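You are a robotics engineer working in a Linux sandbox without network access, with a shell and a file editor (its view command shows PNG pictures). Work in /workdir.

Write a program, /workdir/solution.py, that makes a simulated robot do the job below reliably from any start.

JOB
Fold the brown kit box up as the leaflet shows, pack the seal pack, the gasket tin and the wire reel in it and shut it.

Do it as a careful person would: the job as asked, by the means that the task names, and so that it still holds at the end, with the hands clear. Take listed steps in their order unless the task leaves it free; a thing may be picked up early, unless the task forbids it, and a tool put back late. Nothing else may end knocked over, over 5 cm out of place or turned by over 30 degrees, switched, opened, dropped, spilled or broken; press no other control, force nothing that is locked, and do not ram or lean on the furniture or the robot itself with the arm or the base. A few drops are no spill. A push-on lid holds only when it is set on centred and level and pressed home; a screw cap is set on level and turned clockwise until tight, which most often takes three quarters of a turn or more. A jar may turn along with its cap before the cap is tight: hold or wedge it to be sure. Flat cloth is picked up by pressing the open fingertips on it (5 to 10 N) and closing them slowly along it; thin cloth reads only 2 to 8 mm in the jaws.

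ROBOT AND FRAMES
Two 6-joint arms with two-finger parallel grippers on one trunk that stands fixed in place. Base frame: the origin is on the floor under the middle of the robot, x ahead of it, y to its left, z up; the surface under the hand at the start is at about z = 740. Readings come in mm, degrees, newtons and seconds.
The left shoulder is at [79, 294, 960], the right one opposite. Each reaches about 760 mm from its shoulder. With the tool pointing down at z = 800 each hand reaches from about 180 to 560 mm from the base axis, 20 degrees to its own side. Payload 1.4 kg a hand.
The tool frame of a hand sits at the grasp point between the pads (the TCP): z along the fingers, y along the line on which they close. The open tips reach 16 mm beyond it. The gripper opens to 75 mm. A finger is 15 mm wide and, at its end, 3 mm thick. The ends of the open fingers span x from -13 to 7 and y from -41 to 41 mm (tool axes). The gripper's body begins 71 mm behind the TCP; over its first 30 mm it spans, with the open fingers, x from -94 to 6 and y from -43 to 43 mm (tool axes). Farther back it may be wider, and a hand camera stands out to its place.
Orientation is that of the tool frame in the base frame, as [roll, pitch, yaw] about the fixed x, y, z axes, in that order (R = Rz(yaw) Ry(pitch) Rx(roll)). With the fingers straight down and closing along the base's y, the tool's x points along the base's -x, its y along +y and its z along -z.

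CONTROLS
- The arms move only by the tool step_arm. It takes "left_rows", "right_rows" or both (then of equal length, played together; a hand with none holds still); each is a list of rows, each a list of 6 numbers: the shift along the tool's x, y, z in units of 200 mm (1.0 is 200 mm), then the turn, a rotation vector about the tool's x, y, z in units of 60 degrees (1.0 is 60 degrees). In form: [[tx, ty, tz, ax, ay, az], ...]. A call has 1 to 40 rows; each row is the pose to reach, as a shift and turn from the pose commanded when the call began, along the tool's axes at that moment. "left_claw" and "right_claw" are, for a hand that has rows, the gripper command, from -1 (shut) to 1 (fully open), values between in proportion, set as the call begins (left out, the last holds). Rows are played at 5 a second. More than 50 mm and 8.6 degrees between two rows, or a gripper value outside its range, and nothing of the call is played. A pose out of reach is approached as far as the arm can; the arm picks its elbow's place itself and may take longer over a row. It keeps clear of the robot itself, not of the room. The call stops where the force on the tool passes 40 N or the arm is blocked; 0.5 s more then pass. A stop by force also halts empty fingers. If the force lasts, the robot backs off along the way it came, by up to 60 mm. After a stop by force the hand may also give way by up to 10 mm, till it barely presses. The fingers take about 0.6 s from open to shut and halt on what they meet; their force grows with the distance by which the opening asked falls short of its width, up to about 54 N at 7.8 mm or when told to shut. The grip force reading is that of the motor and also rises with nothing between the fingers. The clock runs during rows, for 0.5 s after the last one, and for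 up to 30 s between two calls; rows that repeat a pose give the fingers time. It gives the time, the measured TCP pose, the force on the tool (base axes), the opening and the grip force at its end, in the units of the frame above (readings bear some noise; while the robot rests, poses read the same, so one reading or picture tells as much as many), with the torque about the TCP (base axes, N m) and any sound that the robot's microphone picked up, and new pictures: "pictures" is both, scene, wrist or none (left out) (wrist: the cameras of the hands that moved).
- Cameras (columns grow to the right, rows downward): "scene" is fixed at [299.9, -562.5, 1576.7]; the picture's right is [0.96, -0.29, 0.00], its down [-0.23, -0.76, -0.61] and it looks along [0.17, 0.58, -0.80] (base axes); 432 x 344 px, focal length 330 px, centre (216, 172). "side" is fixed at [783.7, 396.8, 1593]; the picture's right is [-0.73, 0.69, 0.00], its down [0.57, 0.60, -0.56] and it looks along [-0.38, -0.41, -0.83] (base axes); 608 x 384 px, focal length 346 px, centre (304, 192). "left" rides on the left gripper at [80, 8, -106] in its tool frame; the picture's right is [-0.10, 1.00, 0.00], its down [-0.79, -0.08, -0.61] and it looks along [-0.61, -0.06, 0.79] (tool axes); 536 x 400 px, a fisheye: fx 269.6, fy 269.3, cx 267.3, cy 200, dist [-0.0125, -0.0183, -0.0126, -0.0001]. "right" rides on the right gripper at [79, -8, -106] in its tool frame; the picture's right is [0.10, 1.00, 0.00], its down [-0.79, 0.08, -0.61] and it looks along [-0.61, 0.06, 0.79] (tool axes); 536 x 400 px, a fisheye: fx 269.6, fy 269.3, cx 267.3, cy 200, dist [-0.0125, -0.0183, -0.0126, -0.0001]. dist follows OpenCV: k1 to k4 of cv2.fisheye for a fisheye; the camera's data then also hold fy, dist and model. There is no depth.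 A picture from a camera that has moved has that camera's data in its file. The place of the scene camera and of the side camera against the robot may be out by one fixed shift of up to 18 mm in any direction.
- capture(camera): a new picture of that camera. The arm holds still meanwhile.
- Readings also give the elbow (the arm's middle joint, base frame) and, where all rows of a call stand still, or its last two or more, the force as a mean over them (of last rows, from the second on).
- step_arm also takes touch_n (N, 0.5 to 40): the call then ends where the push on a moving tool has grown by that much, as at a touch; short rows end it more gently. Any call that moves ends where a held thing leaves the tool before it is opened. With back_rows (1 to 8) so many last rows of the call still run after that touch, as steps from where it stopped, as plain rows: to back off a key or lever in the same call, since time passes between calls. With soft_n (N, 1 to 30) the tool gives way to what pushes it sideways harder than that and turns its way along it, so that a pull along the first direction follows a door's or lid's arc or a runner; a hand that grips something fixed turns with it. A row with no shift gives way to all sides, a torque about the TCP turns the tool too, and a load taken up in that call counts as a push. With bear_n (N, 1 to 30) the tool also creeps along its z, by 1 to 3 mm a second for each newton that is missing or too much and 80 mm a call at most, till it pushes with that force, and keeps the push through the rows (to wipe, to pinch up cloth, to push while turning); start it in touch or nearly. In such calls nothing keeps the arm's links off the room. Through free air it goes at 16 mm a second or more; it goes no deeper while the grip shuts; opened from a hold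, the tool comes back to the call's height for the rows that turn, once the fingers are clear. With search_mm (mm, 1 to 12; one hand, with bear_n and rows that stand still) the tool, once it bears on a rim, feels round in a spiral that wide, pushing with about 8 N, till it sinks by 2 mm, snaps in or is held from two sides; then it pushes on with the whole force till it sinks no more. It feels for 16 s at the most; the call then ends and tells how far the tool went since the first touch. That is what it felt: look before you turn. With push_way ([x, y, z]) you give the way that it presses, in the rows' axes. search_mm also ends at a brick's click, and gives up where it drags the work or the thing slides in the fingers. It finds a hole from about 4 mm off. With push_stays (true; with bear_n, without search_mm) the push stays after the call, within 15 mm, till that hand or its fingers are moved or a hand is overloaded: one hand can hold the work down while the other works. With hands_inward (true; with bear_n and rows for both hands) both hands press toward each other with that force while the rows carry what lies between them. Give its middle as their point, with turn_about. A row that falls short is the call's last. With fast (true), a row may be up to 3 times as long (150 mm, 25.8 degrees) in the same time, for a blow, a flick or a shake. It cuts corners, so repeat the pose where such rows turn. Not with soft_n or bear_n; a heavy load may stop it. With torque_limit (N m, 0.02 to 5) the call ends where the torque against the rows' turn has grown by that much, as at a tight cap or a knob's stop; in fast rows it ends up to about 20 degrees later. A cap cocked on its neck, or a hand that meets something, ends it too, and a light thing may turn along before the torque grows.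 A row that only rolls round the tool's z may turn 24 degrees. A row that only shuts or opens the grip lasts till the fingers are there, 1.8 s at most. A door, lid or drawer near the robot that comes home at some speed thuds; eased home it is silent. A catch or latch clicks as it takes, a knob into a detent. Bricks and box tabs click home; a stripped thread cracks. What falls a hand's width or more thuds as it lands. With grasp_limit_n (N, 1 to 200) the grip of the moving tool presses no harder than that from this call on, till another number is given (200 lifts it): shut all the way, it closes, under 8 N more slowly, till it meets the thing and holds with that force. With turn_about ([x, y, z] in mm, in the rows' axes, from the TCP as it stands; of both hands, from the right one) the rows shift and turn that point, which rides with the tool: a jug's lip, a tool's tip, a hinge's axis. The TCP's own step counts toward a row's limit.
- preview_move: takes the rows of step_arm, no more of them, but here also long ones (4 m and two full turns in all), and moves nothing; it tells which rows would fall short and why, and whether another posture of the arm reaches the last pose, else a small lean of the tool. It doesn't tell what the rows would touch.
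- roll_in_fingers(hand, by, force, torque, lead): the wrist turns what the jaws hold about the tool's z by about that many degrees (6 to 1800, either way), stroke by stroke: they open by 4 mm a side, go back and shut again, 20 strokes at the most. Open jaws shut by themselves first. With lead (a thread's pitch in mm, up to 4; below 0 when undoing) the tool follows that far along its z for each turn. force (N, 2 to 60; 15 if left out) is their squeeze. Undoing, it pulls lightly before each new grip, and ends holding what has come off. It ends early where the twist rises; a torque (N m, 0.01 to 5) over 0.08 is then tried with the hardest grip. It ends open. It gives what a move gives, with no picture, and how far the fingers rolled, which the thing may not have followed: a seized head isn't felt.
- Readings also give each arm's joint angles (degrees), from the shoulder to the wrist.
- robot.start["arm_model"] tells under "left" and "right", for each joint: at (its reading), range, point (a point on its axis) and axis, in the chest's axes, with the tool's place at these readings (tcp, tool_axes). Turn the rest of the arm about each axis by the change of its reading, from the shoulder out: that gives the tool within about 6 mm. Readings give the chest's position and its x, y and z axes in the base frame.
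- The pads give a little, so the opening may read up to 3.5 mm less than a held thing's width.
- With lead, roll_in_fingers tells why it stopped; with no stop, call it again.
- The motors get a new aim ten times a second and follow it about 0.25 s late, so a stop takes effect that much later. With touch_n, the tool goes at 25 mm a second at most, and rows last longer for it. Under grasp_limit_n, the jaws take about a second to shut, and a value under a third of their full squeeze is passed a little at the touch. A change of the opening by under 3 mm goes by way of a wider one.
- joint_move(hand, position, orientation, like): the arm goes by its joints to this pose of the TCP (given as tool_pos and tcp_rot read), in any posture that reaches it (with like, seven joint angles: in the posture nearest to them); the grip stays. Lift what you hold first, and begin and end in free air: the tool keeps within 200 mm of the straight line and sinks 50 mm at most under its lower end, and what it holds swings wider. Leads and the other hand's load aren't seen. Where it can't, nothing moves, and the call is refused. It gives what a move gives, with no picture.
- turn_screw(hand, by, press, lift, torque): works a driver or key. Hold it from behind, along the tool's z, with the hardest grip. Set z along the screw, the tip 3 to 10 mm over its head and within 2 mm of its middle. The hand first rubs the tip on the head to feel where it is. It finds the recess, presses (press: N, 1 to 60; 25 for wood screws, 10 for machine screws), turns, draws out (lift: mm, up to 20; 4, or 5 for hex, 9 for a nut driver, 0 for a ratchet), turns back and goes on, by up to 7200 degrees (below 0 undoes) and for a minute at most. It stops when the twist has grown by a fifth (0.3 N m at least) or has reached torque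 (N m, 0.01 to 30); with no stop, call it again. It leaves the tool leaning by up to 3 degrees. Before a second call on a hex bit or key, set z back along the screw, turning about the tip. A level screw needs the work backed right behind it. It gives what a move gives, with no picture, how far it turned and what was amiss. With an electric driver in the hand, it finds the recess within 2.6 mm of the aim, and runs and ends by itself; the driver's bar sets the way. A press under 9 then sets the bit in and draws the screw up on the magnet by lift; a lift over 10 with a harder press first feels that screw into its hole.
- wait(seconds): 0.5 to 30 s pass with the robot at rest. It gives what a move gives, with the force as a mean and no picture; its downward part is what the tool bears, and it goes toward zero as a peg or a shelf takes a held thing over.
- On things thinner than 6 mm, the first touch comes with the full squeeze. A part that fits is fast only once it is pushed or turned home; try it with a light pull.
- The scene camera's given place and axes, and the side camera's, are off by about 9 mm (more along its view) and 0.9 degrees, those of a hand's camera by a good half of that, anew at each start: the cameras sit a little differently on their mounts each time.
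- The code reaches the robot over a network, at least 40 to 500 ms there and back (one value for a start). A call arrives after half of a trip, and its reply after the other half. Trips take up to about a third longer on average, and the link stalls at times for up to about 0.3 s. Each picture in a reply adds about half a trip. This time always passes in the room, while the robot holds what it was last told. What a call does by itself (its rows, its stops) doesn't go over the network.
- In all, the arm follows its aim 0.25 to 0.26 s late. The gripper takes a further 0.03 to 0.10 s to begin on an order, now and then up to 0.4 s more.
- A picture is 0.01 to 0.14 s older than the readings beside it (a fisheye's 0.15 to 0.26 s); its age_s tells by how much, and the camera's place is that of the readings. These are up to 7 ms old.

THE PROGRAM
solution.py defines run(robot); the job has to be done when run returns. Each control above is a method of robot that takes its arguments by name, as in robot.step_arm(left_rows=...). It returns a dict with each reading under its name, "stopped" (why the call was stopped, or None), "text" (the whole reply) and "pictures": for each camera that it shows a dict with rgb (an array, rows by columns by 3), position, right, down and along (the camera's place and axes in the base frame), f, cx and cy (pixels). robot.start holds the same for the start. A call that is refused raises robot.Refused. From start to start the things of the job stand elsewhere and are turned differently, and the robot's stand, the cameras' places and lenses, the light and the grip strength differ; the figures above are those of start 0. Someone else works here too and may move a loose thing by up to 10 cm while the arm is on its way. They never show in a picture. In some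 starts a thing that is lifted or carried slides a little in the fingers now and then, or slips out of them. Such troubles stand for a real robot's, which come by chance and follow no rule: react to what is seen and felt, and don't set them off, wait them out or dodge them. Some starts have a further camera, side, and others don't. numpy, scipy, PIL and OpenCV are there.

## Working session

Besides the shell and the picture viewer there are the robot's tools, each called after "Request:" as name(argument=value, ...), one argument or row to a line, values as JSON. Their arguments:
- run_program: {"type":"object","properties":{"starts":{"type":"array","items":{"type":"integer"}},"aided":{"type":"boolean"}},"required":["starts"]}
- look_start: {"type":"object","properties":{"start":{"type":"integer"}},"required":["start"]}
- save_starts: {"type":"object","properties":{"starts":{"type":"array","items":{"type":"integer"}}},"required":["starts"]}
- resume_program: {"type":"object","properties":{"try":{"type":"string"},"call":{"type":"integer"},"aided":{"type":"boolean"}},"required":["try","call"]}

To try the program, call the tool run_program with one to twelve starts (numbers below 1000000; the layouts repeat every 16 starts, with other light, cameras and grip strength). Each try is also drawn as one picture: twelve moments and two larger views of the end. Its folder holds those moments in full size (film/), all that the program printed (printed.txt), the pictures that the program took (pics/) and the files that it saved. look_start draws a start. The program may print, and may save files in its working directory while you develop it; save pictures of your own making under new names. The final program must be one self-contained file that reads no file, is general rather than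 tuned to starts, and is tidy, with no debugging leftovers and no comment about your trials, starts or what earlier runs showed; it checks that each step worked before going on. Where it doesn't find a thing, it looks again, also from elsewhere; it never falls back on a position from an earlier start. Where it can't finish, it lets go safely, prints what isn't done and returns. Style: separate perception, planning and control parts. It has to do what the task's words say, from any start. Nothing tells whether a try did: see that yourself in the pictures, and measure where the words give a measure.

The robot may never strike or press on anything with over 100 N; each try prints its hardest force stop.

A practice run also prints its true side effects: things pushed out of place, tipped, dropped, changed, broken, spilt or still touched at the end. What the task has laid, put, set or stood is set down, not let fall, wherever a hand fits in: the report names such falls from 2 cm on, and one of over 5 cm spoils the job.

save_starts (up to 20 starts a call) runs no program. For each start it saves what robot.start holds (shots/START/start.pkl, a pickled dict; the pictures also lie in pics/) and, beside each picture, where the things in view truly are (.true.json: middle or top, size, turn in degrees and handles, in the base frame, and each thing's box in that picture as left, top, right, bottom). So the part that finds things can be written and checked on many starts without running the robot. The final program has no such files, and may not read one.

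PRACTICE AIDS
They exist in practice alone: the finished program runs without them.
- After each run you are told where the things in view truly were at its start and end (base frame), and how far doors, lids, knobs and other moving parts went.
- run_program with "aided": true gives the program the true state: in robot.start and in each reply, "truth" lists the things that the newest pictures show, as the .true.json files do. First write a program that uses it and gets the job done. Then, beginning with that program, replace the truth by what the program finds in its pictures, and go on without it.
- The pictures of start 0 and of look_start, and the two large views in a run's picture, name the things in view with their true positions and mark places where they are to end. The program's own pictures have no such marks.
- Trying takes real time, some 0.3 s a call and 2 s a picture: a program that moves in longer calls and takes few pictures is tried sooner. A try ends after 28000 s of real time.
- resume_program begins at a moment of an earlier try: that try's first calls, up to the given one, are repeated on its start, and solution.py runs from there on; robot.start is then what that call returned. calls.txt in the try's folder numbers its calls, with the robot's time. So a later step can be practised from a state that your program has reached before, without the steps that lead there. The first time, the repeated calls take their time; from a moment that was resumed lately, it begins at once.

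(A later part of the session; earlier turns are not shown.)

```bash
cd /workdir; cat src/38_items.py src/55_handling.py src/60_arms.py src/67_scene.py
```

```text
def greenness(warm, red):
    return ramp(np.minimum(-red, warm - red + 0.05), 0.04, 0.12)


def redness(warm, red):
    return ramp(red, 0.15, 0.3) * ramp(1.45 * red - warm, -0.05, 0.05)


def blueness(warm, red):
    return ramp(-warm, 0.08, 0.25)


Item = namedtuple("Item", "name length width height hue")
ITEMS = (Item("seal pack", 62, 40, 20, blueness), Item("gasket tin", 48, 48, 19, greenness),
         Item("wire reel", 44, 44, 19, redness))


def is_round(item):
    return item.length == item.width


def radius_of(item):
    return item.width / 2 if is_round(item) else math.hypot(item.length, item.width) / 2


def item_patterns(item, yaw, cell):
    """Masks of an item's coloured part, of what surrounds that, and of where it bears black print."""
    steps = cell * np.arange(-46 // cell, 46 // cell + 1)
    x, y, _ = np.moveaxis(level_grid(steps, steps, 0) @ turn(Z, yaw), -1, 0)
    if is_round(item):
        outside, ink = np.hypot(x, y) - item.width / 2, 0 * x
    else:
        outside = np.maximum(np.abs(x) - item.length / 2, np.abs(y - 14.5) - 5.5)
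        ink = ((np.abs(x) < 26) & (np.abs(y) < 4)) / ((52 * 8) / cell ** 2)
    part = ramp(-outside, -cell / 2, cell / 2)
    around = (1 - part) * (outside < 9)
    part *= outside > -11
    return part / part.sum(), (around / around.sum()).astype(np.float32), ink.astype(np.float32)


def match_item(camera, item, xs, ys, yaws, floor):
    """The best score and place (x, y, yaw) of an item's top in one picture."""
    cell = xs[1] - xs[0]
    grid = level_grid(xs, ys, floor + item.height)
    clear = camera.from_above(camera.clear, grid)
    hue = camera.from_above(item.hue(*np.moveaxis(camera.tints, -1, 0)), grid) * clear
    logs = np.log(camera.from_above(camera.brightness, grid) + 6)
    ink = ramp(cv2.morphologyEx(logs, cv2.MORPH_BLACKHAT, np.ones((11 // cell | 1,) * 2, np.uint8)), 0, 0.2) * clear * (1 - hue)
    ink -= cv2.GaussianBlur(ramp(camera.from_above(camera.card, grid), -0.5, 0.5), (0, 0), 3 / cell)
    best = (-np.inf,)
    for yaw in [0] if is_round(item) else yaws:
        fills = [cv2.matchTemplate(image, pattern, cv2.TM_CCORR)
                 for image, pattern in zip((hue, np.maximum(hue, 0.3 * (1 - clear)), ink), item_patterns(item, yaw, cell))]
        scores = fills[0] * (0.7 if not is_round(item) else 1) * (1 + 0.6 * fills[2]) - 2 * fills[1]
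        row, column = np.unravel_index(scores.argmax(), scores.shape)
        best = max(best, (scores.max(), xs[row + 46 // cell], ys[column + 46 // cell], yaw))
    return best


def find_item(cameras, item, near=(440, -70), reach=(300, 620), floor=0):
    """The pose of the foot of an item, and how well it matches (0 to 1)."""
    xs, ys = (round(middle) + np.arange(-span - 46, span + 47, 2) for middle, span in zip(near, reach))
    found = [match_item(camera, item, xs, ys, range(0, 360, 10), floor) for camera in cameras]
    camera, (_, x, y, yaw) = max(zip(cameras, found), key=lambda pair: pair[1])
    score, x, y, yaw = match_item(camera, item, x + np.arange(-52, 53), y + np.arange(-52, 53), range(yaw - 10, yaw + 11, 2), floor)
    return table_pose(x, y, yaw).shifted(floor * Z), score


class Region:
    """A part of the table top, given as a mask on a grid."""

    CELL = 2
    XS, YS = np.arange(130, 800, CELL), np.arange(-660, 560, CELL)
    GRID = level_grid(XS, YS, 0)

    def __init__(self, mask):
        self.distances = self.CELL * cv2.distanceTransform((mask == 0).astype(np.uint8), cv2.DIST_L2, 5).clip(0, 1000)

    @classmethod
    def cells(cls, points):
        return np.round((np.asarray(points)[..., :2] - cls.GRID[0, 0, :2]) / cls.CELL).astype(np.int32)

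    @classmethod
    def inside(cls, polygons):
        mask = np.zeros(cls.GRID.shape[:2], np.uint8)
        for polygon in polygons:
            cv2.fillPoly(mask, [cls.cells(polygon)[:, ::-1]], 1)
        return cls(mask)

    def distance(self, points):
        cells = np.clip(self.cells(points), 0, np.subtract(self.distances.shape, 1))
        return self.distances[cells[..., 0], cells[..., 1]]


def blank_outlines(pose):
    return [pose(panel.outline) for panel in PANELS.values()]


def find_line(evidence, xs, spans, least):
    """The first line (x at y = 0, slope) across the table that shows evidence over most of one of the spans; or None."""
    evidence = np.nan_to_num(np.fmax.reduce([np.roll(evidence, shift, 0) for shift in (-1, 0, 1)]), nan=np.inf)
    slopes, lines = np.arange(-0.2, 0.201, 0.01), []
    for low, high in spans:
        columns, middle = np.flatnonzero((Region.YS > low) & (Region.YS < high)), (low + high) / 2
        rows = (xs[:, None, None] + slopes[:, None] * (Region.YS[columns] - middle) - Region.XS[0]) / Region.CELL
        values = np.sort(evidence[np.round(rows).astype(int).clip(0, len(Region.XS) - 1), columns])
        seen = np.isfinite(values).sum(-1, keepdims=True)
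        strengths = np.where(seen > 60, np.take_along_axis(values, seen // 4, -1), 0)[..., 0]
        for first in np.flatnonzero(strengths.max(1) > least)[:1]:
            row, column = np.unravel_index(strengths[first:first + 6].argmax(), strengths.shape)
            lines.append((strengths[first + row, column], xs[first + row] - slopes[column] * middle, slopes[column]))
    if not lines:
        return None
    first = min(lines, key=lambda line: (line[1] - xs[0]) * (xs[1] - xs[0]))
    return max(line for line in lines if abs(line[1] - first[1]) < 35)[1:]


class Table:
    """A top view of the table round the flat blank: its near edge, the foot of the leaflet, and what else is on it."""

    def __init__(self, cameras, blank, places):
        grid = Region.GRID
        open_table = Region.inside(blank_outlines(blank.pose)).distances > 14
        rises, lines, bare = [], [], []
        for camera in cameras:
            logs = np.log(camera.from_above(camera.brightness, grid) + 6)
            shown = cv2.resize(camera.shows(grid[::4, ::4]).astype(np.uint8), logs.shape[::-1], interpolation=cv2.INTER_NEAREST)
            steep = camera.pose.p[2] - TABLE_Z > 0.55 * np.linalg.norm(grid - camera.pose.p, axis=-1)
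            unseen = np.where(cv2.erode(shown, np.ones((9, 9), np.uint8)) & steep & open_table, 0, np.nan)
            rises.append(np.roll(logs, -3, 0) - np.roll(logs, 3, 0) + unseen)
            lines.append(cv2.morphologyEx(logs, cv2.MORPH_BLACKHAT, np.ones((9, 1), np.uint8)) + unseen)
            contrast = cv2.morphologyEx(logs, cv2.MORPH_GRADIENT, np.ones((3, 3), np.uint8))
            tint = np.abs(camera.from_above(camera.tints, grid)).max(-1)
            bare.append(((contrast < 0.07) & (tint < 0.13) & (camera.from_above(camera.clear, grid) > 0.5)) + unseen)
        blank_xs = np.vstack(blank_outlines(blank.pose))[:, 0]
        spans = [(y, y + 220) for y in range(-340, 40, 40)]
        self.edge = find_line(np.fmax.reduce(rises), np.arange(400, 150, -2), [(-550, 400)], 0.1) or (blank["x"] - 130, 0)
        self.foot = find_line(np.fmax.reduce(lines), np.arange(480, 760, 2), spans, 0.06) or (blank_xs.max() + 20, 0)
        bare = np.fmax.reduce(bare)
        within = (grid[..., 0] > self.near_limit(grid[..., 1]) + 10) & (grid[..., 0] < self.far_limit(grid[..., 1]) - 10)
        by_items = np.any([np.linalg.norm(grid - place.p, axis=-1) < radius_of(item) + 16 for item, place in places.items()], 0)
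        speck = np.ones((3, 3), np.uint8)
        self.clutter = Region(cv2.morphologyEx(((bare < 0.5) & within & ~by_items).astype(np.uint8), cv2.MORPH_OPEN, speck))
        self.not_bare = Region(cv2.morphologyEx((~(((bare > 0.5) | by_items) & within)).astype(np.uint8), cv2.MORPH_OPEN, speck))

    def near_limit(self, y):
        return self.edge[0] + self.edge[1] * y

    def far_limit(self, y):
        return self.foot[0] + self.foot[1] * y


# ---------------------------------------------------------------- planning: making room and handling the items

WORK_AREA = np.array([(u, v, 0) for u, v in mirrored([(70, -385), (112, -350), (155, -300), (170, -150), (170, 185),
                                                      (120, 230), (55, 262)])], float)
SPOTS = dict(zip(ITEMS, ((-33, 24), (42, 30), (15, -36))))
PACKING_ROOM = vec(-75, -70), vec(75, 58)  # clear of where the wings and the flap come down


def work_place(table, y=5):
    """Where the blank is folded: well on the table, and clear of the robot's stand and of the leaflet."""
    farthest = min(table.far_limit(y - 140) - 143, table.far_limit(y + 140) - 143, table.far_limit(y + 45) - 150)
    return table_pose(min(max(425, table.near_limit(y) + 122), farthest), y, 0)


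def needed_room(blank, goal):
    """The part of the table that is needed to drag the blank to its goal and to fold it there."""
    outlines = [outline for share in np.linspace(0, 1, 12) for outline in blank_outlines(blank.pose.towards(goal, share))]
    return Region((Region.inside(outlines).distances < 12) | (Region.inside([goal(WORK_AREA)]).distances == 0))


def parking_spots(item, places, table, needed):
    """Bare spots out of the way for an item, the handiest first."""
    spots, here = Region.GRID[::5, ::5].reshape(-1, 3), places[item].p
    room = np.min([table.not_bare.distance(spots), needed.distance(spots)] +
                  [np.linalg.norm(spots - place.p, axis=1) - radius_of(other) - 10 for other, place in places.items()
                   if other != item], 0) - radius_of(item)
    cost = np.linalg.norm(spots - here, axis=1) + 0.7 * np.abs(spots[:, 0] - 400) - 6 * np.minimum(room, 25)
    return [spots[k] for k in np.argsort(cost) if room[k] > 4]


def hand_for(place):
    return "left" if place.p[1] > -50 else "right"


def corners_of(item):
    return np.array([(a * item.length / 2, b * item.width / 2, 0) for a in (-1, 1) for b in (-1, 1)])


def is_inside(place, box):
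    return bool((np.abs(box.pose.inverse()(place.p)[:2]) < (85, 78)).all())


def is_packed(item, place, box):
    inside = box.pose.inverse() @ place
    points, radius = (inside.p[None], item.width / 2) if is_round(item) else (inside(corners_of(item)), 0)
    return bool((points[:, :2] - radius > PACKING_ROOM[0]).all() and (points[:, :2] + radius < PACKING_ROOM[1]).all())


def load_spheres(item, grasp):
    """Spheres in the tool frame that cover a held item."""
    centres = corners_of(item) - 11 * np.sign(corners_of(item)) + item.height / 2 * Z
    return np.column_stack([grasp.inverse()(centres), np.full(4, 13)])


class Handling:
    """Chooses how a hand takes hold of an item and how it sets it down."""

    ROOMY = 8

    def __init__(self, router, table, hand, item):
        self.router, self.table, self.hand, self.item = router, table, hand, item

    def merit(self, pose, opening):
        """The hand's clearance at a pose, less a penalty for not quite reaching it."""
        kinematics = self.router.kinematics[self.hand]
        joints = kinematics.joints_for(pose)
        centres, radii = self.router.body(self.hand, joints, hand_spheres(opening))
        clutter = np.hypot(self.table.clutter.distance(centres), np.maximum(centres[:, 2] - TABLE_Z - 30, 0)) - radii
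        room = min(self.router.room((centres, radii), floor=0), clutter.min(), self.ROOMY)
        return room - np.dot(kinematics.true_pose(joints).gap(pose), (0.5, 1))

    def grasp(self, place, opening):
        """The tool's pose in the frame of the item."""
        options = []
        for lean in (0, 12, -12, 24, -24, 34):
            for yaw in range(0, 360, 20 if is_round(self.item) else 180):
                axes = turn(Z, yaw) @ turn(Y, lean)
                grasp = hand_pose(Pose(), (0, 0, 11), axes @ -Z, axes @ -X, (0, 0, 9))
                options.append((self.merit(place @ grasp, opening) - 0.15 * abs(lean), grasp))
            merit, grasp = max(options, key=lambda option: option[0])
            if merit > self.ROOMY - 0.15 * abs(lean) - 2:
                break
        return grasp

    def setting(self, targets, grasp, opening):
        """The first of some places for the item at which the hand has room, or else the best."""
        options = []
        for target in targets:
            options.append((self.merit(target @ grasp, opening), target))
            if options[-1][0] > self.ROOMY - 1:
                break
        return max(options, key=lambda option: option[0])[1]


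# ---------------------------------------------------------------- control: the arms

class Mishap(Exception):
    """A move went wrong; the step may be tried again."""


class Slipped(Mishap):
    """The robot stopped because what the jaws held has left them."""


class Failed(Exception):
    """The job can't be finished."""


class Arms:
    """Moves the tools along true poses, and tells where they are and what the cameras see."""

    def __init__(self, robot):
        self.robot = robot
        self.readings = {name: value for name, value in robot.start.items() if name != "pictures"}
        self.kinematics = {hand: Kinematics(robot.start, hand) for hand in HANDS}
        self.router = Router(self.kinematics)
        self.commanded = {hand: self.read(hand) for hand in HANDS}
        self.loads = dict.fromkeys(HANDS, np.zeros((0, 4)))
        self.adrift = set()
        self.clicks = 0
        for hand, kinematics in self.kinematics.items():
            kinematics.mount = self.read(hand).inverse() @ Camera(robot.start["pictures"][hand]).pose
            kinematics.tool_in_camera = kinematics.mount.inverse()

    def call(self, control, **arguments):
        reply = getattr(self.robot, control)(**arguments)
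        if "left_tool_pos" in reply:
            self.readings = reply
        self.clicks += reply["text"].count("click")
        return reply

    def read(self, hand):
        axes = Rotation.from_euler("xyz", self.readings[hand + "_tcp_rot"], degrees=True).as_matrix()
        return Pose(self.readings[hand + "_tool_pos"], axes)

    def joints(self, hand):
        kinematics = self.kinematics[hand]
        return kinematics.solve(self.read(hand), np.array(self.readings[hand + "_joint angles"])[kinematics.used])[0]

    def tool(self, hand):
        return self.kinematics[hand].true_pose(self.joints(hand))

    def opening(self, hand):
        return self.readings[hand + "_gripper_width"]

    def wait(self, seconds):
        self.call("wait", seconds=seconds)

    def spheres(self):
        """Centres and radii of spheres that cover both arms."""
        bodies = [self.router.body(hand, self.joints(hand), hand_spheres(self.opening(hand))) for hand in HANDS]
        return np.vstack([centres for centres, _ in bodies]), np.concatenate([radii for _, radii in bodies])

    def follow(self, paths, openings=None, step=30, hold=0, **options):
        """Straight moves through lists of poses, both hands in time with each other."""
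        length = max(len(path) for path in paths.values())
        commands = {}
        for hand, path in paths.items():
            kinematics, joints = self.kinematics[hand], self.joints(hand)
            commands[hand] = []
            for pose in path:
                joints = kinematics.joints_for(pose, joints)
                commands[hand].append(kinematics.pushing(joints, pose))
            commands[hand] = commands[hand] or [self.commanded[hand]]
            commands[hand] += commands[hand][-1:] * (max(length, 1) - len(commands[hand]))
        self.play(commands, openings or {}, step, hold, options)

    def steer(self, hand, stops, force, most):
        """Pushes the tips through poses, each with axes for the force, which is adapted to how far the tips lag."""
        for pose, axes in stops:
            for _ in range(3):
                self.follow({hand: [Push(pose, axes @ force)]}, step=8)
                lag = pose(TIP) - self.tool(hand)(TIP)
                force = force + 0.6 * axes.T @ self.kinematics[hand].force_for(self.joints(hand), lag)
                force *= min(1, most / np.linalg.norm(force))
                if np.linalg.norm(lag) < 6:
                    break

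    def travel(self, goals, openings=None, hold=1):
        """Brings hands to poses (None: to rest) along free paths. Jaws close as they set out, and open when they arrive."""
        closing = {hand: width for hand, width in (openings or {}).items() if width < self.opening(hand) + 3}
        opening = {hand: width for hand, width in (openings or {}).items() if hand not in closing}
        now = {hand: self.joints(hand) for hand in HANDS}
        goals = {hand: self.router.rest(hand) if pose is None else self.kinematics[hand].joints_for(pose)
                 for hand, pose in goals.items()}
        spheres = {hand: np.vstack([hand_spheres(closing.get(hand, self.opening(hand))), self.loads[hand]]) for hand in HANDS}
        plan = self.router.plan(now, goals, spheres)
        commands = {hand: [self.kinematics[hand].chain(joints)[0] for joints in plan[hand][1:]] for hand in goals}
        self.play(commands, closing, 48, 0 if opening else hold, {})
        for hand in self.adrift & set(goals):
            self.anchor(hand)
        if opening:
            self.follow(dict.fromkeys(opening, []), opening, hold=max(hold, 2))

    def anchor(self, hand):
        """Rows count from the last command, which a stop leaves uncertain. This commands a hand's pose outright."""
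        pose = self.commanded[hand]
        with suppress(self.robot.Refused):
            self.call("joint_move", hand=hand, position=pose.p.tolist(), like=list(self.readings[hand + "_joint angles"]),
                      orientation=Rotation.from_matrix(pose.R).as_euler("xyz", degrees=True).tolist())
            self.adrift.discard(hand)

    def withdraw(self, hand):
        """Eases a hand where it is, frees what it holds and draws it back."""
        here, width = self.tool(hand), self.opening(hand)
        for path, wider, hold in (([here], 40, 2), ([backed_off(here, 30), backed_off(here, 50).shifted(25 * Z)], 75, 0)):
            with suppress(Mishap):
                self.follow({hand: path}, {hand: min(75, width + wider) if width > 1 else 0}, 15, hold, grasp_limit_n=200)

    def let_go(self):
        """Withdraws both hands, the higher one first."""
        for hand in sorted(HANDS, key=lambda hand: -self.tool(hand).p[2]):
            self.withdraw(hand)

    def play(self, commands, openings, step, hold, options):
        rows = {hand: [] for hand in commands}
        last = {hand: self.commanded[hand] for hand in commands}
        for poses in zip(*commands.values()):
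            poses = dict(zip(commands, poses))
            count = max(math.ceil(max(np.divide(last[hand].gap(poses[hand]), (step, 8.4)))) for hand in poses) or 1
            for hand in poses:
                rows[hand] += [last[hand].towards(poses[hand], (k + 1) / count) for k in range(count)]
            last = poses
        rows = {hand: path + path[-1:] * hold for hand, path in rows.items()}
        for first in range(0, len(next(iter(rows.values()))), 40):
            arguments = dict(options)
            for hand, path in rows.items():
                moves = [self.commanded[hand].inverse() @ pose for pose in path[first:first + 40]]
                arguments[hand + "_rows"] = [np.r_[m.p / 200, to_rotvec(m.R) / 60].tolist() for m in moves]
                if hand in openings:
                    arguments[hand + "_claw"] = float(np.clip(openings[hand] / 37.5 - 1, -1, 1))
            reply = self.call("step_arm", **arguments)
            self.commanded.update({hand: path[first:first + 40][-1] for hand, path in rows.items()})
            short = [hand for hand in HANDS if reply["stopped"] or f"{hand} hand out of reach" in reply["text"]]
            if short:
                self.commanded.update({hand: self.read(hand) for hand in short})
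                self.adrift.update(short)
                raise (Slipped if "left the tool" in reply["text"] else Mishap)(reply["stopped"] or "out of reach")


class Scene:
    """What is known of the box, the items and the table. It is kept up to date by looking."""

    def __init__(self, arms):
        self.arms, self.eyes = arms, Eyes(arms)
        self.box = self.table = None
        self.places = {}
        self.fixed = ()

    def update(self, box=None, but=None):
        self.box = box or self.box
        self.arms.router.avoid(self.box, self.table, {item: place for item, place in self.places.items() if item != but})

    def survey(self):
        """Finds the blank, the items and the free part of the table."""
        shots = []
        for shift in (0, 60, -40):
            shots += self.eyes.tour(survey_views(shift))
            rough = self.eyes.learn_colours(shots)
            blank = rough and self.eyes.learn_arms(shots, rough)
            if blank:
                break
        else:
            raise Failed("the flat blank was not found")
        self.update(blank)
        cameras = [self.eyes.develop(shot) for shot in shots]
        for item in ITEMS:
            self.places[item] = find_item(cameras, item)[0]
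            cameras.append(self.locate(item))
        self.table = Table(cameras, blank, self.places)
        self.update()

    def calibrate(self):
        """Learns the arms' errors precisely, round the place where the blank now lies."""
        for _ in range(2):
            blank = self.eyes.learn_arms(self.eyes.tour(calibration_views(self.box)), self.box)
            if blank:
                return self.update(blank)
            self.inspect()
        raise Failed("the hand cameras do not agree on the blank")

    def locate(self, item):
        """Looks at an item from close by, searching the table if it is not where it was. Gives the last picture."""
        for shift in (0, 60, -40, None):
            for _ in range(3):
                guess = self.places[item]
                hand = hand_for(guess)
                camera = self.eyes.develop(self.eyes.tour([{hand: item_view(guess), other_hand(hand): None}])[0])
                place, match = find_item([camera], item, guess.p[:2], (130, 130))
                if match < 0.4:
                    break
                self.places[item] = place
                self.update()
                if place.gap(guess)[0] < 45:
                    return camera
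            if shift is not None:
                self.places[item] = find_item([self.eyes.develop(shot) for shot in self.eyes.tour(survey_views(shift))], item)[0]
        raise Failed(f"the {item.name} was not found")

    def inspect(self, expected=None, done=None):
        """Measures the box. Some of its values may have changed, presumably to those expected.

        If it does not look done at first sight, it gets a second look from elsewhere.
        """
        before, expected, cameras = self.box, expected or {}, []
        self.update(before.changed(expected))
        for poses in box_views(self.box) + survey_views()[1:]:
            cameras += [self.eyes.develop(shot) for shot in self.eyes.tour([poses])]
            fit = measure_box(cameras, before, expected, self.fixed)
            if fit.quality > 0.7 - 0.04 * len(cameras):
                self.update(fit.box)
                if done is None or done(fit.box) or len(cameras) > 2:
                    return
        raise Failed("the box is not in a state that can be made out")
```

```bash
cd /workdir; cat src/52_folds.py src/50_views.py src/65_eyes.py; cat dev/e.py; cat dev/rig.py
```

```text
class Pin:
    """Shut fingers that press a flat panel onto the table."""

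    def __init__(self, hand, u, v, along, camera_side=-X, force=18, floor=CARD):
        self.hand, self.other = hand, other_hand(hand)
        self.place, self.along, self.camera_side, self.force = vec(u, v, floor), along, camera_side, force

    def over(self, frame, height):
        return hand_pose(frame, self.place + height * Z, self.along, self.camera_side)

    def pressing(self, frame, along_u=0, along_v=0):
        return Push(self.over(frame, 0), frame.R @ (along_u, along_v, -self.force))


def drag_pins(box):
    """Two pins, far apart on the front wall and the back wall while these lie flat, and else on the base."""
    front = (120, (0.1, -0.4, -1), Y) if box["front wall"] < 4 else (24, (0.08, -0.27, -1), -X)
    back = (-105, (0.1, 0.4, -1), -Y) if box["back wall"] < 4 and box["lid"] < 25 else (-42, (0.1, 0.37, -1), -X)
    return Pin("left", 0, *front, force=6), Pin("right", 0, *back, force=6)


def jaw(offset):
    """The tip of one finger, this far from the middle of the jaws."""
    return vec(3, offset, 16)


def astride(box, v, z, tilt, offset=0, force=None, lean=0.1, u=0):
    """Jaws that close along v, tilted to point towards the front, with one tip at v, z."""
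    return hand_pose(box.pose, (u, v, z), (lean, sin(tilt), -cos(tilt)), -X, jaw(offset), force and (0, *force))


def on_panel(box, name, angles, place, along, camera_side, point=TIP):
    """A hand that rides with a panel; it is described on the flat blank."""
    return hand_pose(box.pose @ panel_pose(name, angles), place, along, camera_side, point)


def backed_off(pose, distance):
    return pose @ Pose((0, 0, -distance))


def flap_height(box):
    return box.panels["flap"]((0, -323.5, 0))[2] - TABLE_Z


def lid_lift(box, angle, push):
    """A fingertip that pushes on the edge of the flap, so that friction carries it up with the finger."""
    radius = 242 - angle ** 2 / 200
    force = (push * cos(angle) + sin(angle), cos(angle) - push * sin(angle))
    return astride(box, -81.5 - radius * cos(angle), radius * sin(angle), 10, -38, force)


def lid_handle(box, angle, push=0, lift=0, bend=0):
    """A pinch on the flap of the raised lid."""
    up, tip = vec(0, -cos(angle), sin(angle)), vec(0, -cos(angle + bend), sin(angle + bend))
    return hand_pose(box.pose, vec(-20, -130.5, 1.5) + 153 * up + 14 * tip, 0.1 * X - tip, -X,
                     force=lift * np.cross(up, X) - push * up)


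def way_to_handle(box):
    """A path on which the open jaws get round the flap. A lid that is still low is scooped up by the lower finger."""
    if box["lid"] > 25:
        entry = lid_handle(box, box["lid"], bend=box["flap"])
        return [backed_off(entry, 55), entry, lid_handle(box, max(57, box["lid"]))]
    low = np.clip(flap_height(box) - 14, 6, 16)
    return [astride(box, v, z, 45, -38) for v, z in ((-340, 30), (-335, low), (-305, low), (-290, 50))] + [lid_handle(box, 57)]


def is_creased(box, s):
    return box[side(s)] > 13


def lid_lever(box, s, angle, lean, push=0):
    """The pinch on the upright lid while it rolls the blank about the crease of one side."""
    crease = vec(s * 86.5, 0, 1.5)
    arm = turn(Y, s * angle) @ (vec(-20, -130.5, 168.5) - crease)
    return hand_pose(box.pose, crease + arm, (sin(lean), 0, -cos(lean)), -X, force=s * push * np.cross(Y, unit(arm) * (1, 0, 1)))


class SideSweep:
    """One finger of the left hand that lifts a side and pushes it over."""

    OPENING = 50

    def __init__(self, box, s):
        self.box, self.s = box, s
        self.along = vec(0.1 if s == FAR else 0.15, -0.6, -1)

    def finger(self, place, force=None):
        camera_side = (-0.1 if self.s == FAR else 0, 0.6, 0)
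        return hand_pose(self.box.pose, place, self.along, camera_side, (6, self.s * self.OPENING / 2, 16), force)

    def axes(self, angle):
        """The directions in which the side folds on, in which it rises, and of its crease."""
        return np.column_stack([(-self.s * sin(angle), 0, cos(angle)), (self.s * cos(angle), 0, sin(angle)), Y])

    def on_side(self, angle, offset):
        return vec(self.s * 86.5, 35, 1.5) + self.axes(angle) @ offset

    def outside(self, u, v, z):
        return self.finger((self.s * u, v, z))

    def lifting(self, angle):
        force = (-self.s * np.interp(angle, (22, 45, 90), (6, 4, 3)), 0, np.interp(angle, (22, 60, 90), (1.5, 1, 0)))
        return self.finger(self.on_side(angle, (-1.5, 49, 0)) + 14 * unit(self.along), force)

    def folding(self, angle, gap=0):
        return self.finger(self.on_side(angle, (-2 - gap, 37, -7))), self.box.pose.R @ self.axes(angle)


def ear_grip(box, s, t, angle):
    """A pinch from above on an ear of an upright side."""
    reach, camera_side, leans = (44, t, (0.35, 0.3, 0.15)) if s == FAR else (27, -t, (0.1, -0.05, -0.1))
    return on_panel(box, ear(s, t), {side(s): 86, ear(s, t): angle}, (s * 108.5, t * (78.2 + reach), 1.5),
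                    (-s, -t * np.interp(angle, (0, 90, 140), leans), 0), camera_side * Y)


def tipping_grip(box, angle, lift=0):
    """A pinch on the near side while it tips the box about the crease of the front wall."""
    crease, R = vec(0, 81.5, 1.5), turn(X, -angle)
    return hand_pose(box.pose, crease + R @ (vec(-89, -35, 28) - crease), turn(X, -0.2 * angle) @ (0.1, 0.2, -1), -Y,
                     force=lift * R @ Z)


def front_lift(box, angle, push):
    """A fingertip behind the inner wall while the front wall rises."""
    v, z = 81.5 + 86 * cos(angle) + 2 * sin(angle), 1.5 + 86 * sin(angle) - 2 * cos(angle)
    return astride(box, v, z, -np.interp(angle, (60, 90), (40, 20)), 25, (-push * sin(angle), push * cos(angle)))


def front_fold(box, angle):
    """The same fingertip while it bends the inner wall over the upright front wall, and the axes of its push."""
    out, onward = vec(0, cos(angle), sin(angle)), vec(0, -sin(angle), cos(angle))
    _, v, z = vec(0, 81.5, 50.4) + 38 * out - 3 * onward
    return astride(box, v, z, -20, 25), box.pose.R @ np.column_stack([onward, out, X])


def on_front(box, v, z, tilt=0, offset=0, force=None):
    """The left hand at the front wall, off its middle, which leaves room for the right one."""
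    return astride(box, v, z, tilt, offset, force, u=32)


def wall_roll(box):
    """Openings and paths with which the inner finger rolls the inner wall down. The outer one ends behind the front wall.

    An inner wall that is well creased would slip from under the finger, so the outer one first stands the front wall up.
    """
    def stroke(opening, finger, *stops):
        return opening, [on_front(box, v, z, tilt, finger * opening / 2, force) for v, z, tilt, force in stops]

    if box["wall top"] + box["inner wall"] < 54:
        return [stroke(52, BACK, (132, 80, -28, None), (108, 84, -28, (-1, 0)), (80, 88, -26, (-1.5, 0)), (52, 82, -22, (-2, -1)),
                       (41, 68, -14, (-2, -4)), (37, 53, -6, (-0.5, -5)), (36, 40, 0, (0, -5)), (38, 26, 0, (1, -5)))]
    behind = 92 + 44 * cos(box["front wall"])
    return [stroke(75, FRONT, (behind + 6, 75, -55, None), (behind, 30, -55, None), (87, 30, -55, (-2.5, 0))),
            stroke(46, FRONT, (84.5, 32, -55, (-3, 0)), (84.5, 32, -45, (-3, 0)), (84.5, 34, -30, (-2.5, -3)),
                   (84.5, 31, -16, (-1, -4.5)), (84.5, 27, 0, (0, -5)))]


def over_front(box, v, z, press=0, tilt=64):
    """Shut fingers that reach over the front wall from inside. They are rolled so that their lowest edge is about level."""
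    along = vec(0.15, sin(tilt), -cos(tilt))
    return hand_pose(box.pose, (-48, v, z), along, turn(unit(along), 30) @ -X, force=-press * Z)


def flap_grip(box, wall, lid, flap, u):
    """A pinch on the flap at these angles of the back wall, the lid and the flap."""
    return on_panel(box, "flap", {"back wall": wall, "lid": lid, "flap": flap}, (u, -298, 1.5), (0.1, 1, 0), -X)


def wing_grip(box, s, angle, flipped=False):
    """A pinch on a wing from its front end. Flipped, the hand is turned over, which suits the end of the far wing's fold."""
    lean, camera_side = (40, s) if flipped else (10 if s == NEAR else np.interp(angle, (0, 30, 75), (-14, -8, 10)), -s)
    return on_panel(box, wing(s), {**box.values, wing(s): angle}, (s * (110 if flipped else 112), -245 if flipped else -248, 1.5),
                    (-s * sin(lean), cos(lean), 0), camera_side * X)


def wing_entry(box, s, angle, flipped):
    """The jaws round a wing where it rests, already turned for a pinch at another angle."""
    grip, resting = wing_grip(box, s, angle, flipped), wing_grip(box, s, box[wing(s)], flipped)
    return grip.shifted(resting(TIP) - grip(TIP) - s * 10 * sin(angle - box[wing(s)]) * box.pose.R[:, 0])


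def under_lid(box, v, z, force=None, lean=0.15):
    """The right hand behind the box, as flat as the table lets it lie."""
    return astride(box, v, z, 70, 0, force, lean)


LID_OPENING = 72


def lid_press(box, slope, force, v=-80):
    """Open jaws with one fingertip on the back wall and the other on the lid, which rises at this slope."""
    tilt = slope + math.degrees(math.asin((1.5 + 16.4 * cos(slope)) / (LID_OPENING + 3)))
    pose = astride(box, v, 34, tilt, -LID_OPENING / 2, lean=0.15 * cos(tilt) + 0.05)
    return Push(pose, box.pose.R @ (0, *force), jaw(LID_OPENING / 2))


def flap_guide(box, v, force=None):
    """Shut fingers just above the front wall, tilted so that the face which meets the flap is upright."""
    return astride(box, v, 66, -17, -3, force)


# ---------------------------------------------------------------- planning: where the hands go

def hand_pose(frame, place, along, camera_side, point=TIP, force=None):
    """The tool pose that puts a point of the fingers at a place; all is given in a frame."""
    R = tool_axes(along, camera_side)
    pose = frame @ Pose(np.asarray(place, float) - R @ point, R)
    return pose if force is None else Push(pose, frame.R @ force, point)


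def view(frame, u, v, z, lean_u, lean_v, swing):
    """A pose for looking; the camera is swung anticlockwise from the robot's side of the hand."""
    return hand_pose(frame, (u, v, z), (lean_u, lean_v, -1), turn(Z, swing) @ -X)


def view_pair(frame, u, v, z, lean_u, lean_v, swing):
    """Mirrored poses for both hands, leaning inwards and with the cameras swung outwards."""
    return {hand: view(frame, u, m * v, z, lean_u, -m * lean_v, -m * swing) for hand, m in zip(HANDS, (1, -1))}


def survey_views(shift=0):
    """High views that together cover the table."""
    frame = table_pose(400 + shift, -50, 0)
    return [view_pair(frame, *values) for values in
            ((0, 400, 200, 0.1, 0, 90), (20, 200, 190, 0.15, 0.2, 80), (10, 170, 220, 0.45, 0, 0))]


def calibration_views(blank):
    """Varied close views of the flat blank."""
    frame = table_pose(max(blank["x"], 420), blank["y"] - 30, 0)
    return [view_pair(frame, *values) for values in
            ((-40, 120, 130, 0.1, 0.6, 50), (20, 120, 110, 0.4, 0.5, 10), (-80, 130, 110, 0.1, 0.2, -30),
             (-80, 110, 90, -0.1, 0.9, 70), (-50, 150, 160, 0.1, 0.1, 70))]


def box_views(box):
    """Pairs of views from which the box can be measured, the best first."""
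    if box["back wall"] + box["lid"] > 100:
        pairs = (((30, 110, 140, 0, -0.5, -80), (-40, -130, 180, 0.15, 0.3, -30)),
                 ((-60, 150, 120, 0.3, -0.7, 0), (-10, -150, 130, 0, 0.5, -20)))
    elif box["back wall"] + box["lid"] > 22:
        pairs = (((-40, 20, 140, 0.1, -0.6, -50), (-80, -250, 200, 0.3, 0.15, 0)),
                 ((-80, -60, 125, 0.3, -0.6, 10), (20, -250, 240, 0.2, 0.2, 70)))
    else:
        pairs = (((-90, 130, 125, 0.1, -0.4, -20), (30, -130, 120, 0.1, 0.25, 70)),
                 ((20, 130, 130, 0, -0.5, -60), (-80, -160, 110, 0.2, 0.1, -10)))
    frame = table_pose(np.clip(box["x"], 385, 470), box["y"], 0)
    return [{hand: view(frame, *values) for hand, values in zip(HANDS, pair)} for pair in pairs]


def item_view(place):
    """A view from just above an item."""
    x, y = place.p[:2]
    return hand_pose(table_pose(max(x - 15, 300), y, 0), (0, 0, 95), (0.15, 0, -1), Y if y > -50 else -Y)


class Eyes:
    """Takes pictures with the hand cameras, and learns their colours and their true places."""

    def __init__(self, arms):
        self.arms = arms
        self.white = dict.fromkeys(HANDS, (1, 1, 1))
        self.card_tint = dict.fromkeys(HANDS, 0.27)
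        self.groups = []

    def shoot(self, hand):
        picture = self.arms.call("capture", camera=hand)["pictures"][hand]
        return Shot(hand, picture, self.arms.kinematics[hand].posture(self.arms.joints(hand)), self.arms.spheres())

    def develop(self, shot):
        pose = self.arms.kinematics[shot.hand].camera_pose(shot.posture)
        camera = Camera(shot.picture, pose, self.white[shot.hand], self.card_tint[shot.hand])
        centres, radii = shot.robot
        apart = np.linalg.norm(centres - pose.p, axis=1) > radii + 25
        camera.robot = centres[apart], radii[apart]
        return camera

    def look(self, hand):
        return self.develop(self.shoot(hand))

    def tour(self, views):
        """Pictures from a list of views. Each has a pose for both hands, or None for one that is to keep out of the way."""
        shots = []
        for poses in views:
            self.arms.travel(poses, dict.fromkeys(poses, 75), hold=2)
            shots += [self.shoot(hand) for hand, pose in poses.items() if pose]
        return shots

    def learn_colours(self, shots):
        """Balances the cameras' colours, and gives the flat blank as they roughly show it (None if they don't)."""
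        for hand in HANDS:
            self.white[hand] = white_of([Camera(shot.picture) for shot in shots if shot.hand == hand])
        blank, match = find_blank([self.develop(shot) for shot in shots])
        for hand in HANDS:
            self.card_tint[hand] = card_tint_of([self.develop(shot) for shot in shots if shot.hand == hand], blank)
        return blank if match > 0.2 else None

    def learn_arms(self, shots, blank):
        """Calibrates the arms on pictures of the flat blank, and gives its place (None if they disagree)."""
        sightings = [s for s in (sight_blank(shot, self.develop(shot), blank) for shot in shots) if s]
        if any(sum(s.hand == hand for s in sightings) < 2 for hand in HANDS):
            return None
        errors, blank, misfit = calibrate(self.arms.kinematics, self.groups + [sightings])
        if misfit > 2:
            return None
        self.groups.append(sightings)
        for hand, kinematics in self.arms.kinematics.items():
            kinematics.errors = errors[hand]
            cameras = [self.develop(shot) for shot in shots if shot.hand == hand]
            kinematics.tool_in_camera = locate_tool(cameras, kinematics.mount) or kinematics.tool_in_camera
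        return blank
_pinch=Folder.pinch
def pinch(s,hand,pose,opening=0):
    try: _pinch(s,hand,pose,opening)
    finally: say('  pinch',hand,'w%.1f F%.0f'%(s.arms.opening(hand),s.arms.readings[hand+'_gripper_force']))
Folder.pinch=pinch
def run(robot):
    V=int(abs(robot.start['left_tool_pos'][1])*10)%4
    DEV[0]=True; say('variant',V)
    if V==0:
        rb=Job.raise_back
        def raise_back(s):
            rb(s); b=s.scene.box; say('forced drag',s.drag_to(table_pose(b['x']+12,-10,0)))
        Job.raise_back=raise_back
    if V==1:
        up=Folder.unpin; n=[0]
        def unpin(s,pin):
            up(s,pin)
            if pin.place[0]==110 and not n[0]: n[0]=1; raise Mishap('forced')
        Folder.unpin=unpin
    traced('lock_front',['front wall','wall top','inner wall','near front ear','far front ear','near side','far side'],times=2)
    dev_run(robot)


import pickle, time, base64, io, sys, zlib
np.set_printoptions(precision=1, suppress=True, linewidth=170)
TN={'right side':'near side','left side':'far side','right front ear':'near front ear','left front ear':'far front ear','right back ear':'near back ear','left back ear':'far back ear','front wall':'front wall','wall top':'wall top','inner wall':'inner wall','back wall':'back wall','lid':'lid','lid flap':'flap','right lid wing':'near wing','left lid wing':'far wing'}
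AB=dict(zip(TN.values(),'nS fS nFE fFE nBE fBE FW WT IW BW LID FL nW fW'.split()))
def say(*a,**k):
    if DEV[0]:
        with open('dev.txt','a') as f: print(*a,file=f,**k)
    else: print(*a,**k)
DEV=[False]
class _P(pickle.Pickler):
    def persistent_id(s,o):
        if isinstance(o,Proxy): return 'ROBOT'
        return o.__name__ if isinstance(o,(type,type(vec))) and globals().get(o.__name__) is o and o.__module__==Pose.__module__ else None
class _U(pickle.Unpickler):
    def persistent_load(s,p): return s.robot if p=='ROBOT' else globals()[p]
def dumps(o): b=io.BytesIO(); _P(b).dump(o); return b.getvalue()
def loads(b,robot=None): u=_U(io.BytesIO(b)); u.robot=robot; return u.load()
Item.__module__=Shot.__module__=Sighting.__module__=Pose.__module__
class Proxy:
    """counts calls, keeps truth, prints odd reply lines"""
    def __init__(s,robot,calls=0): s.robot=robot; s.start=robot.start; s.Refused=robot.Refused; s.calls=calls; s.truth={}; s.clock=0; s.note(robot.start)
    def note(s,rep):
        s.clock=rep.get('clock',s.clock)
        for t in rep.get('truth') or []: s.truth[t['name']]=dict(t,call=s.calls)
    def __getattr__(s,control):
        def call(**kw):
            rep=getattr(s.robot,control)(**kw); s.calls+=1; s.note(rep)
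            if control!='capture':
                extra=[l[:110] for l in rep['text'].split('\n') if not l.startswith(('left_','right_','chest','clock','left joints','right joints','stops so far','hardest press'))]
                if extra: say('  #',s.calls,extra)
            return rep
        return call
    def box(s,since=0):
        b=s.truth.get('brown kit box')
        if not b: return {}
        v=dict(x=b['centre'][0],y=b['centre'][1],yaw=b['yaw']%360-180)
        v.update({n:s.truth['brown kit box '+k]['now'] for k,n in TN.items() if s.truth.get('brown kit box '+k,{'call':-1})['call']>=since})
        return v
LOG=[]
_shoot=Eyes.shoot
def shoot(s,hand):
    shot=_shoot(s,hand); r=s.arms.robot
    LOG.append(dict(call=r.calls,shot=shot,truth=dict(r.truth),box=r.box(),pose=s.arms.kinematics[hand].camera_pose(shot.posture),white=s.white[hand],tint=s.card_tint[hand],tool=s.arms.tool(hand))); return shot
Eyes.shoot=shoot
_cal=calibrate
def calibrate(k,g):
    r=_cal(k,g); say('calib',[len(x) for x in g],'misfit %.2f'%r[2]); return r
def dump(): open('log.pkl','wb').write(dumps(LOG))
def xyy(b): return vec(b['x'],b['y'],b['yaw'])

INS=[]; FITS=[]
_ins=Scene.inspect; _fit=Fit.__init__
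def fit_init(s,*a,**k): _fit(s,*a,**k); FITS.append(s)
Fit.__init__=fit_init
def inspect(s,expected=None,done=None):
    r=s.arms.robot; n=len(LOG); before=s.box; c=r.calls; FITS.clear()
    try: _ins(s,expected,done)
    finally:
        T=r.box(c); q=[f.quality for f in FITS if f.box is s.box]
        INS.append(dict(shots=list(range(n,len(LOG))),before=before,expected=expected or {},fixed=s.fixed,box=s.box,truth=r.box()))
        show=[k for k in Box.NAMES[3:] if k in (expected or {}) or k in T and abs(T[k]-s.box[k])>3.5]
        say(f'[{r.calls}] t{r.clock:.0f} n{len(LOG)-n} q%.2f'%(q[0] if q else -max(f.quality for f in FITS)),'at %.0f,%.0f,%.1f'%tuple(xyy(s.box)),
            'err %.1f,%.1f,%.1f'%tuple(xyy(s.box)-xyy(r.box())) if T else '',' '.join(f"{AB[k]}={s.box[k]:.0f}/{T.get(k,np.nan):.0f}" for k in show))
Scene.inspect=inspect
_loc=Scene.locate
def locate(s,item):
    n=len(LOG); c=_loc(s,item); t=s.arms.robot.truth.get(item.name)
    say(f'[{s.arms.robot.calls}] n{len(LOG)-n}',item.name,s.places[item].p[:2],'true',t and vec(*t['centre'])); return c
Scene.locate=locate
_mi=Mishap.__init__
def mi(s,*a):
    _mi(s,*a); f=sys._getframe(1); ch=[]
    while f and len(ch)<4: ch.append(f'{f.f_code.co_name}:{f.f_lineno}'); f=f.f_back
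    say('  MISHAP',a,ch)
Mishap.__init__=mi
def dump(): open('log.pkl','wb').write(dumps(LOG)); open('ins.pkl','wb').write(dumps(INS))
def dev_run(robot,last=99,hook=None):
    import traceback
    DEV[0]=True; r=Proxy(robot); k=0; t0=time.time()
    if 'STATE' in globals():
        job,k,r.calls,r.truth=loads(STATE,r)
        for o,d in DEFAULTS(job):
            for n,v in d.items(): vars(o).setdefault(n,v)
    else: job=Job(r)
    try:
        JOB[:]=job,k
        if hook: hook(job)
        for k,(name,step) in list(enumerate(job.steps()))[k:last+1]:
            JOB[:]=job,k; save(f'state_{k}'); say(f'== {k} {name} call {r.calls} real {time.time()-t0:.0f}'); step()
        else: k+=1; JOB[:]=job,k; save(f'state_{k}')
    except Exception as e:
        say(traceback.format_exc()[-900:] if not isinstance(e,Failed) else ('FAILED',e))
    say(f'== end {k} call {r.calls} clock {r.clock:.0f} real {time.time()-t0:.0f}'); print('reached',k); dump()
_anchor=Arms.anchor
def anchor(s,h):
    g=s.read(h).gap(s.commanded[h]); _anchor(s,h); say('  anchor',h,vec(*g),vec(*s.read(h).gap(s.commanded[h])),h in s.adrift)
Arms.anchor=anchor
_travel=Arms.travel
def travel(s,goals,*a,**k):
    _travel(s,goals,*a,**k)
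    for h in goals:
        g=s.read(h).gap(s.commanded[h])
        if g[0]>8 or g[1]>4: say('  GAP',s.robot.calls,h,vec(*g))
Arms.travel=travel
TR=[]; DIGITS=[0]
def trace(job,names,cam='scene',split=False):
    A=job.arms; r=A.robot; orig=A.follow; first=[]
    def snap(tag):
        c=r.calls; pic=r.capture(camera=cam)['pictures'][cam]['rgb']; T=r.box(c+1); TR.append(pic); B=job.scene.box.pose.inverse()
        if not first: first.append(xyy(r.box()))
        say(f'  T{len(TR)-1} [{c}] {tag}',' '.join(f"{AB[n]}{T[n]:.{DIGITS[0]}f}" for n in names if n in T),"d",xyy(r.box())-first[0],'z%.0f'%(r.truth['brown kit box']['centre'][2]-741),
            *([JOB[0].folder.on_lid()[1:].round()] if "lid" in names else []),*[f"{h[0].upper()} {B(A.tool(h)(TIP)).round()} w{A.opening(h):.0f} F{np.round(A.readings[h+'_contact_force'])}" for h in HANDS if B(A.tool(h)(TIP))[2]<160])
        open('trace.pkl','wb').write(dumps(TR))
    def follow(paths,openings=None,step=30,hold=0,**o):
        n=max(len(p) for p in paths.values()); tag=sys._getframe(1).f_code.co_name
        if tag in ('travel','withdraw','pin','unpin'): return orig(paths,openings,step,hold,**o)
        for k in range(n if split and n else 1):
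            try: orig({h:p[k:k+1] for h,p in paths.items()} if split else paths,openings,step,hold if not split or k>=n-1 else 0,**o)
            finally: snap(tag)
    A.follow=follow
_ins2=Scene.inspect
def inspect2(s,*a,**k):
    _ins2(s,*a,**k)
    if JOB: save(f'at_{s.arms.robot.calls}')
def save(name):
    A=JOB[0].arms; r=A.robot; f=vars(A).pop('follow',None); open(name+'.pkl','wb').write(dumps((*JOB,r.calls,r.truth)))
    if f: A.follow=f
Scene.inspect=inspect2; JOB=[]
def DEFAULTS(job): return []
def traced(method,names,cam='scene',split=False,times=1):
    f=getattr(Folder,method); n=[0]
    def g(s,*a):
        n[0]+=1
        if n[0]<=times: trace(JOB[0],names,cam,split)
        try: return f(s,*a)
        finally: vars(s.arms).pop('follow',None)
    setattr(Folder,method,g)
```

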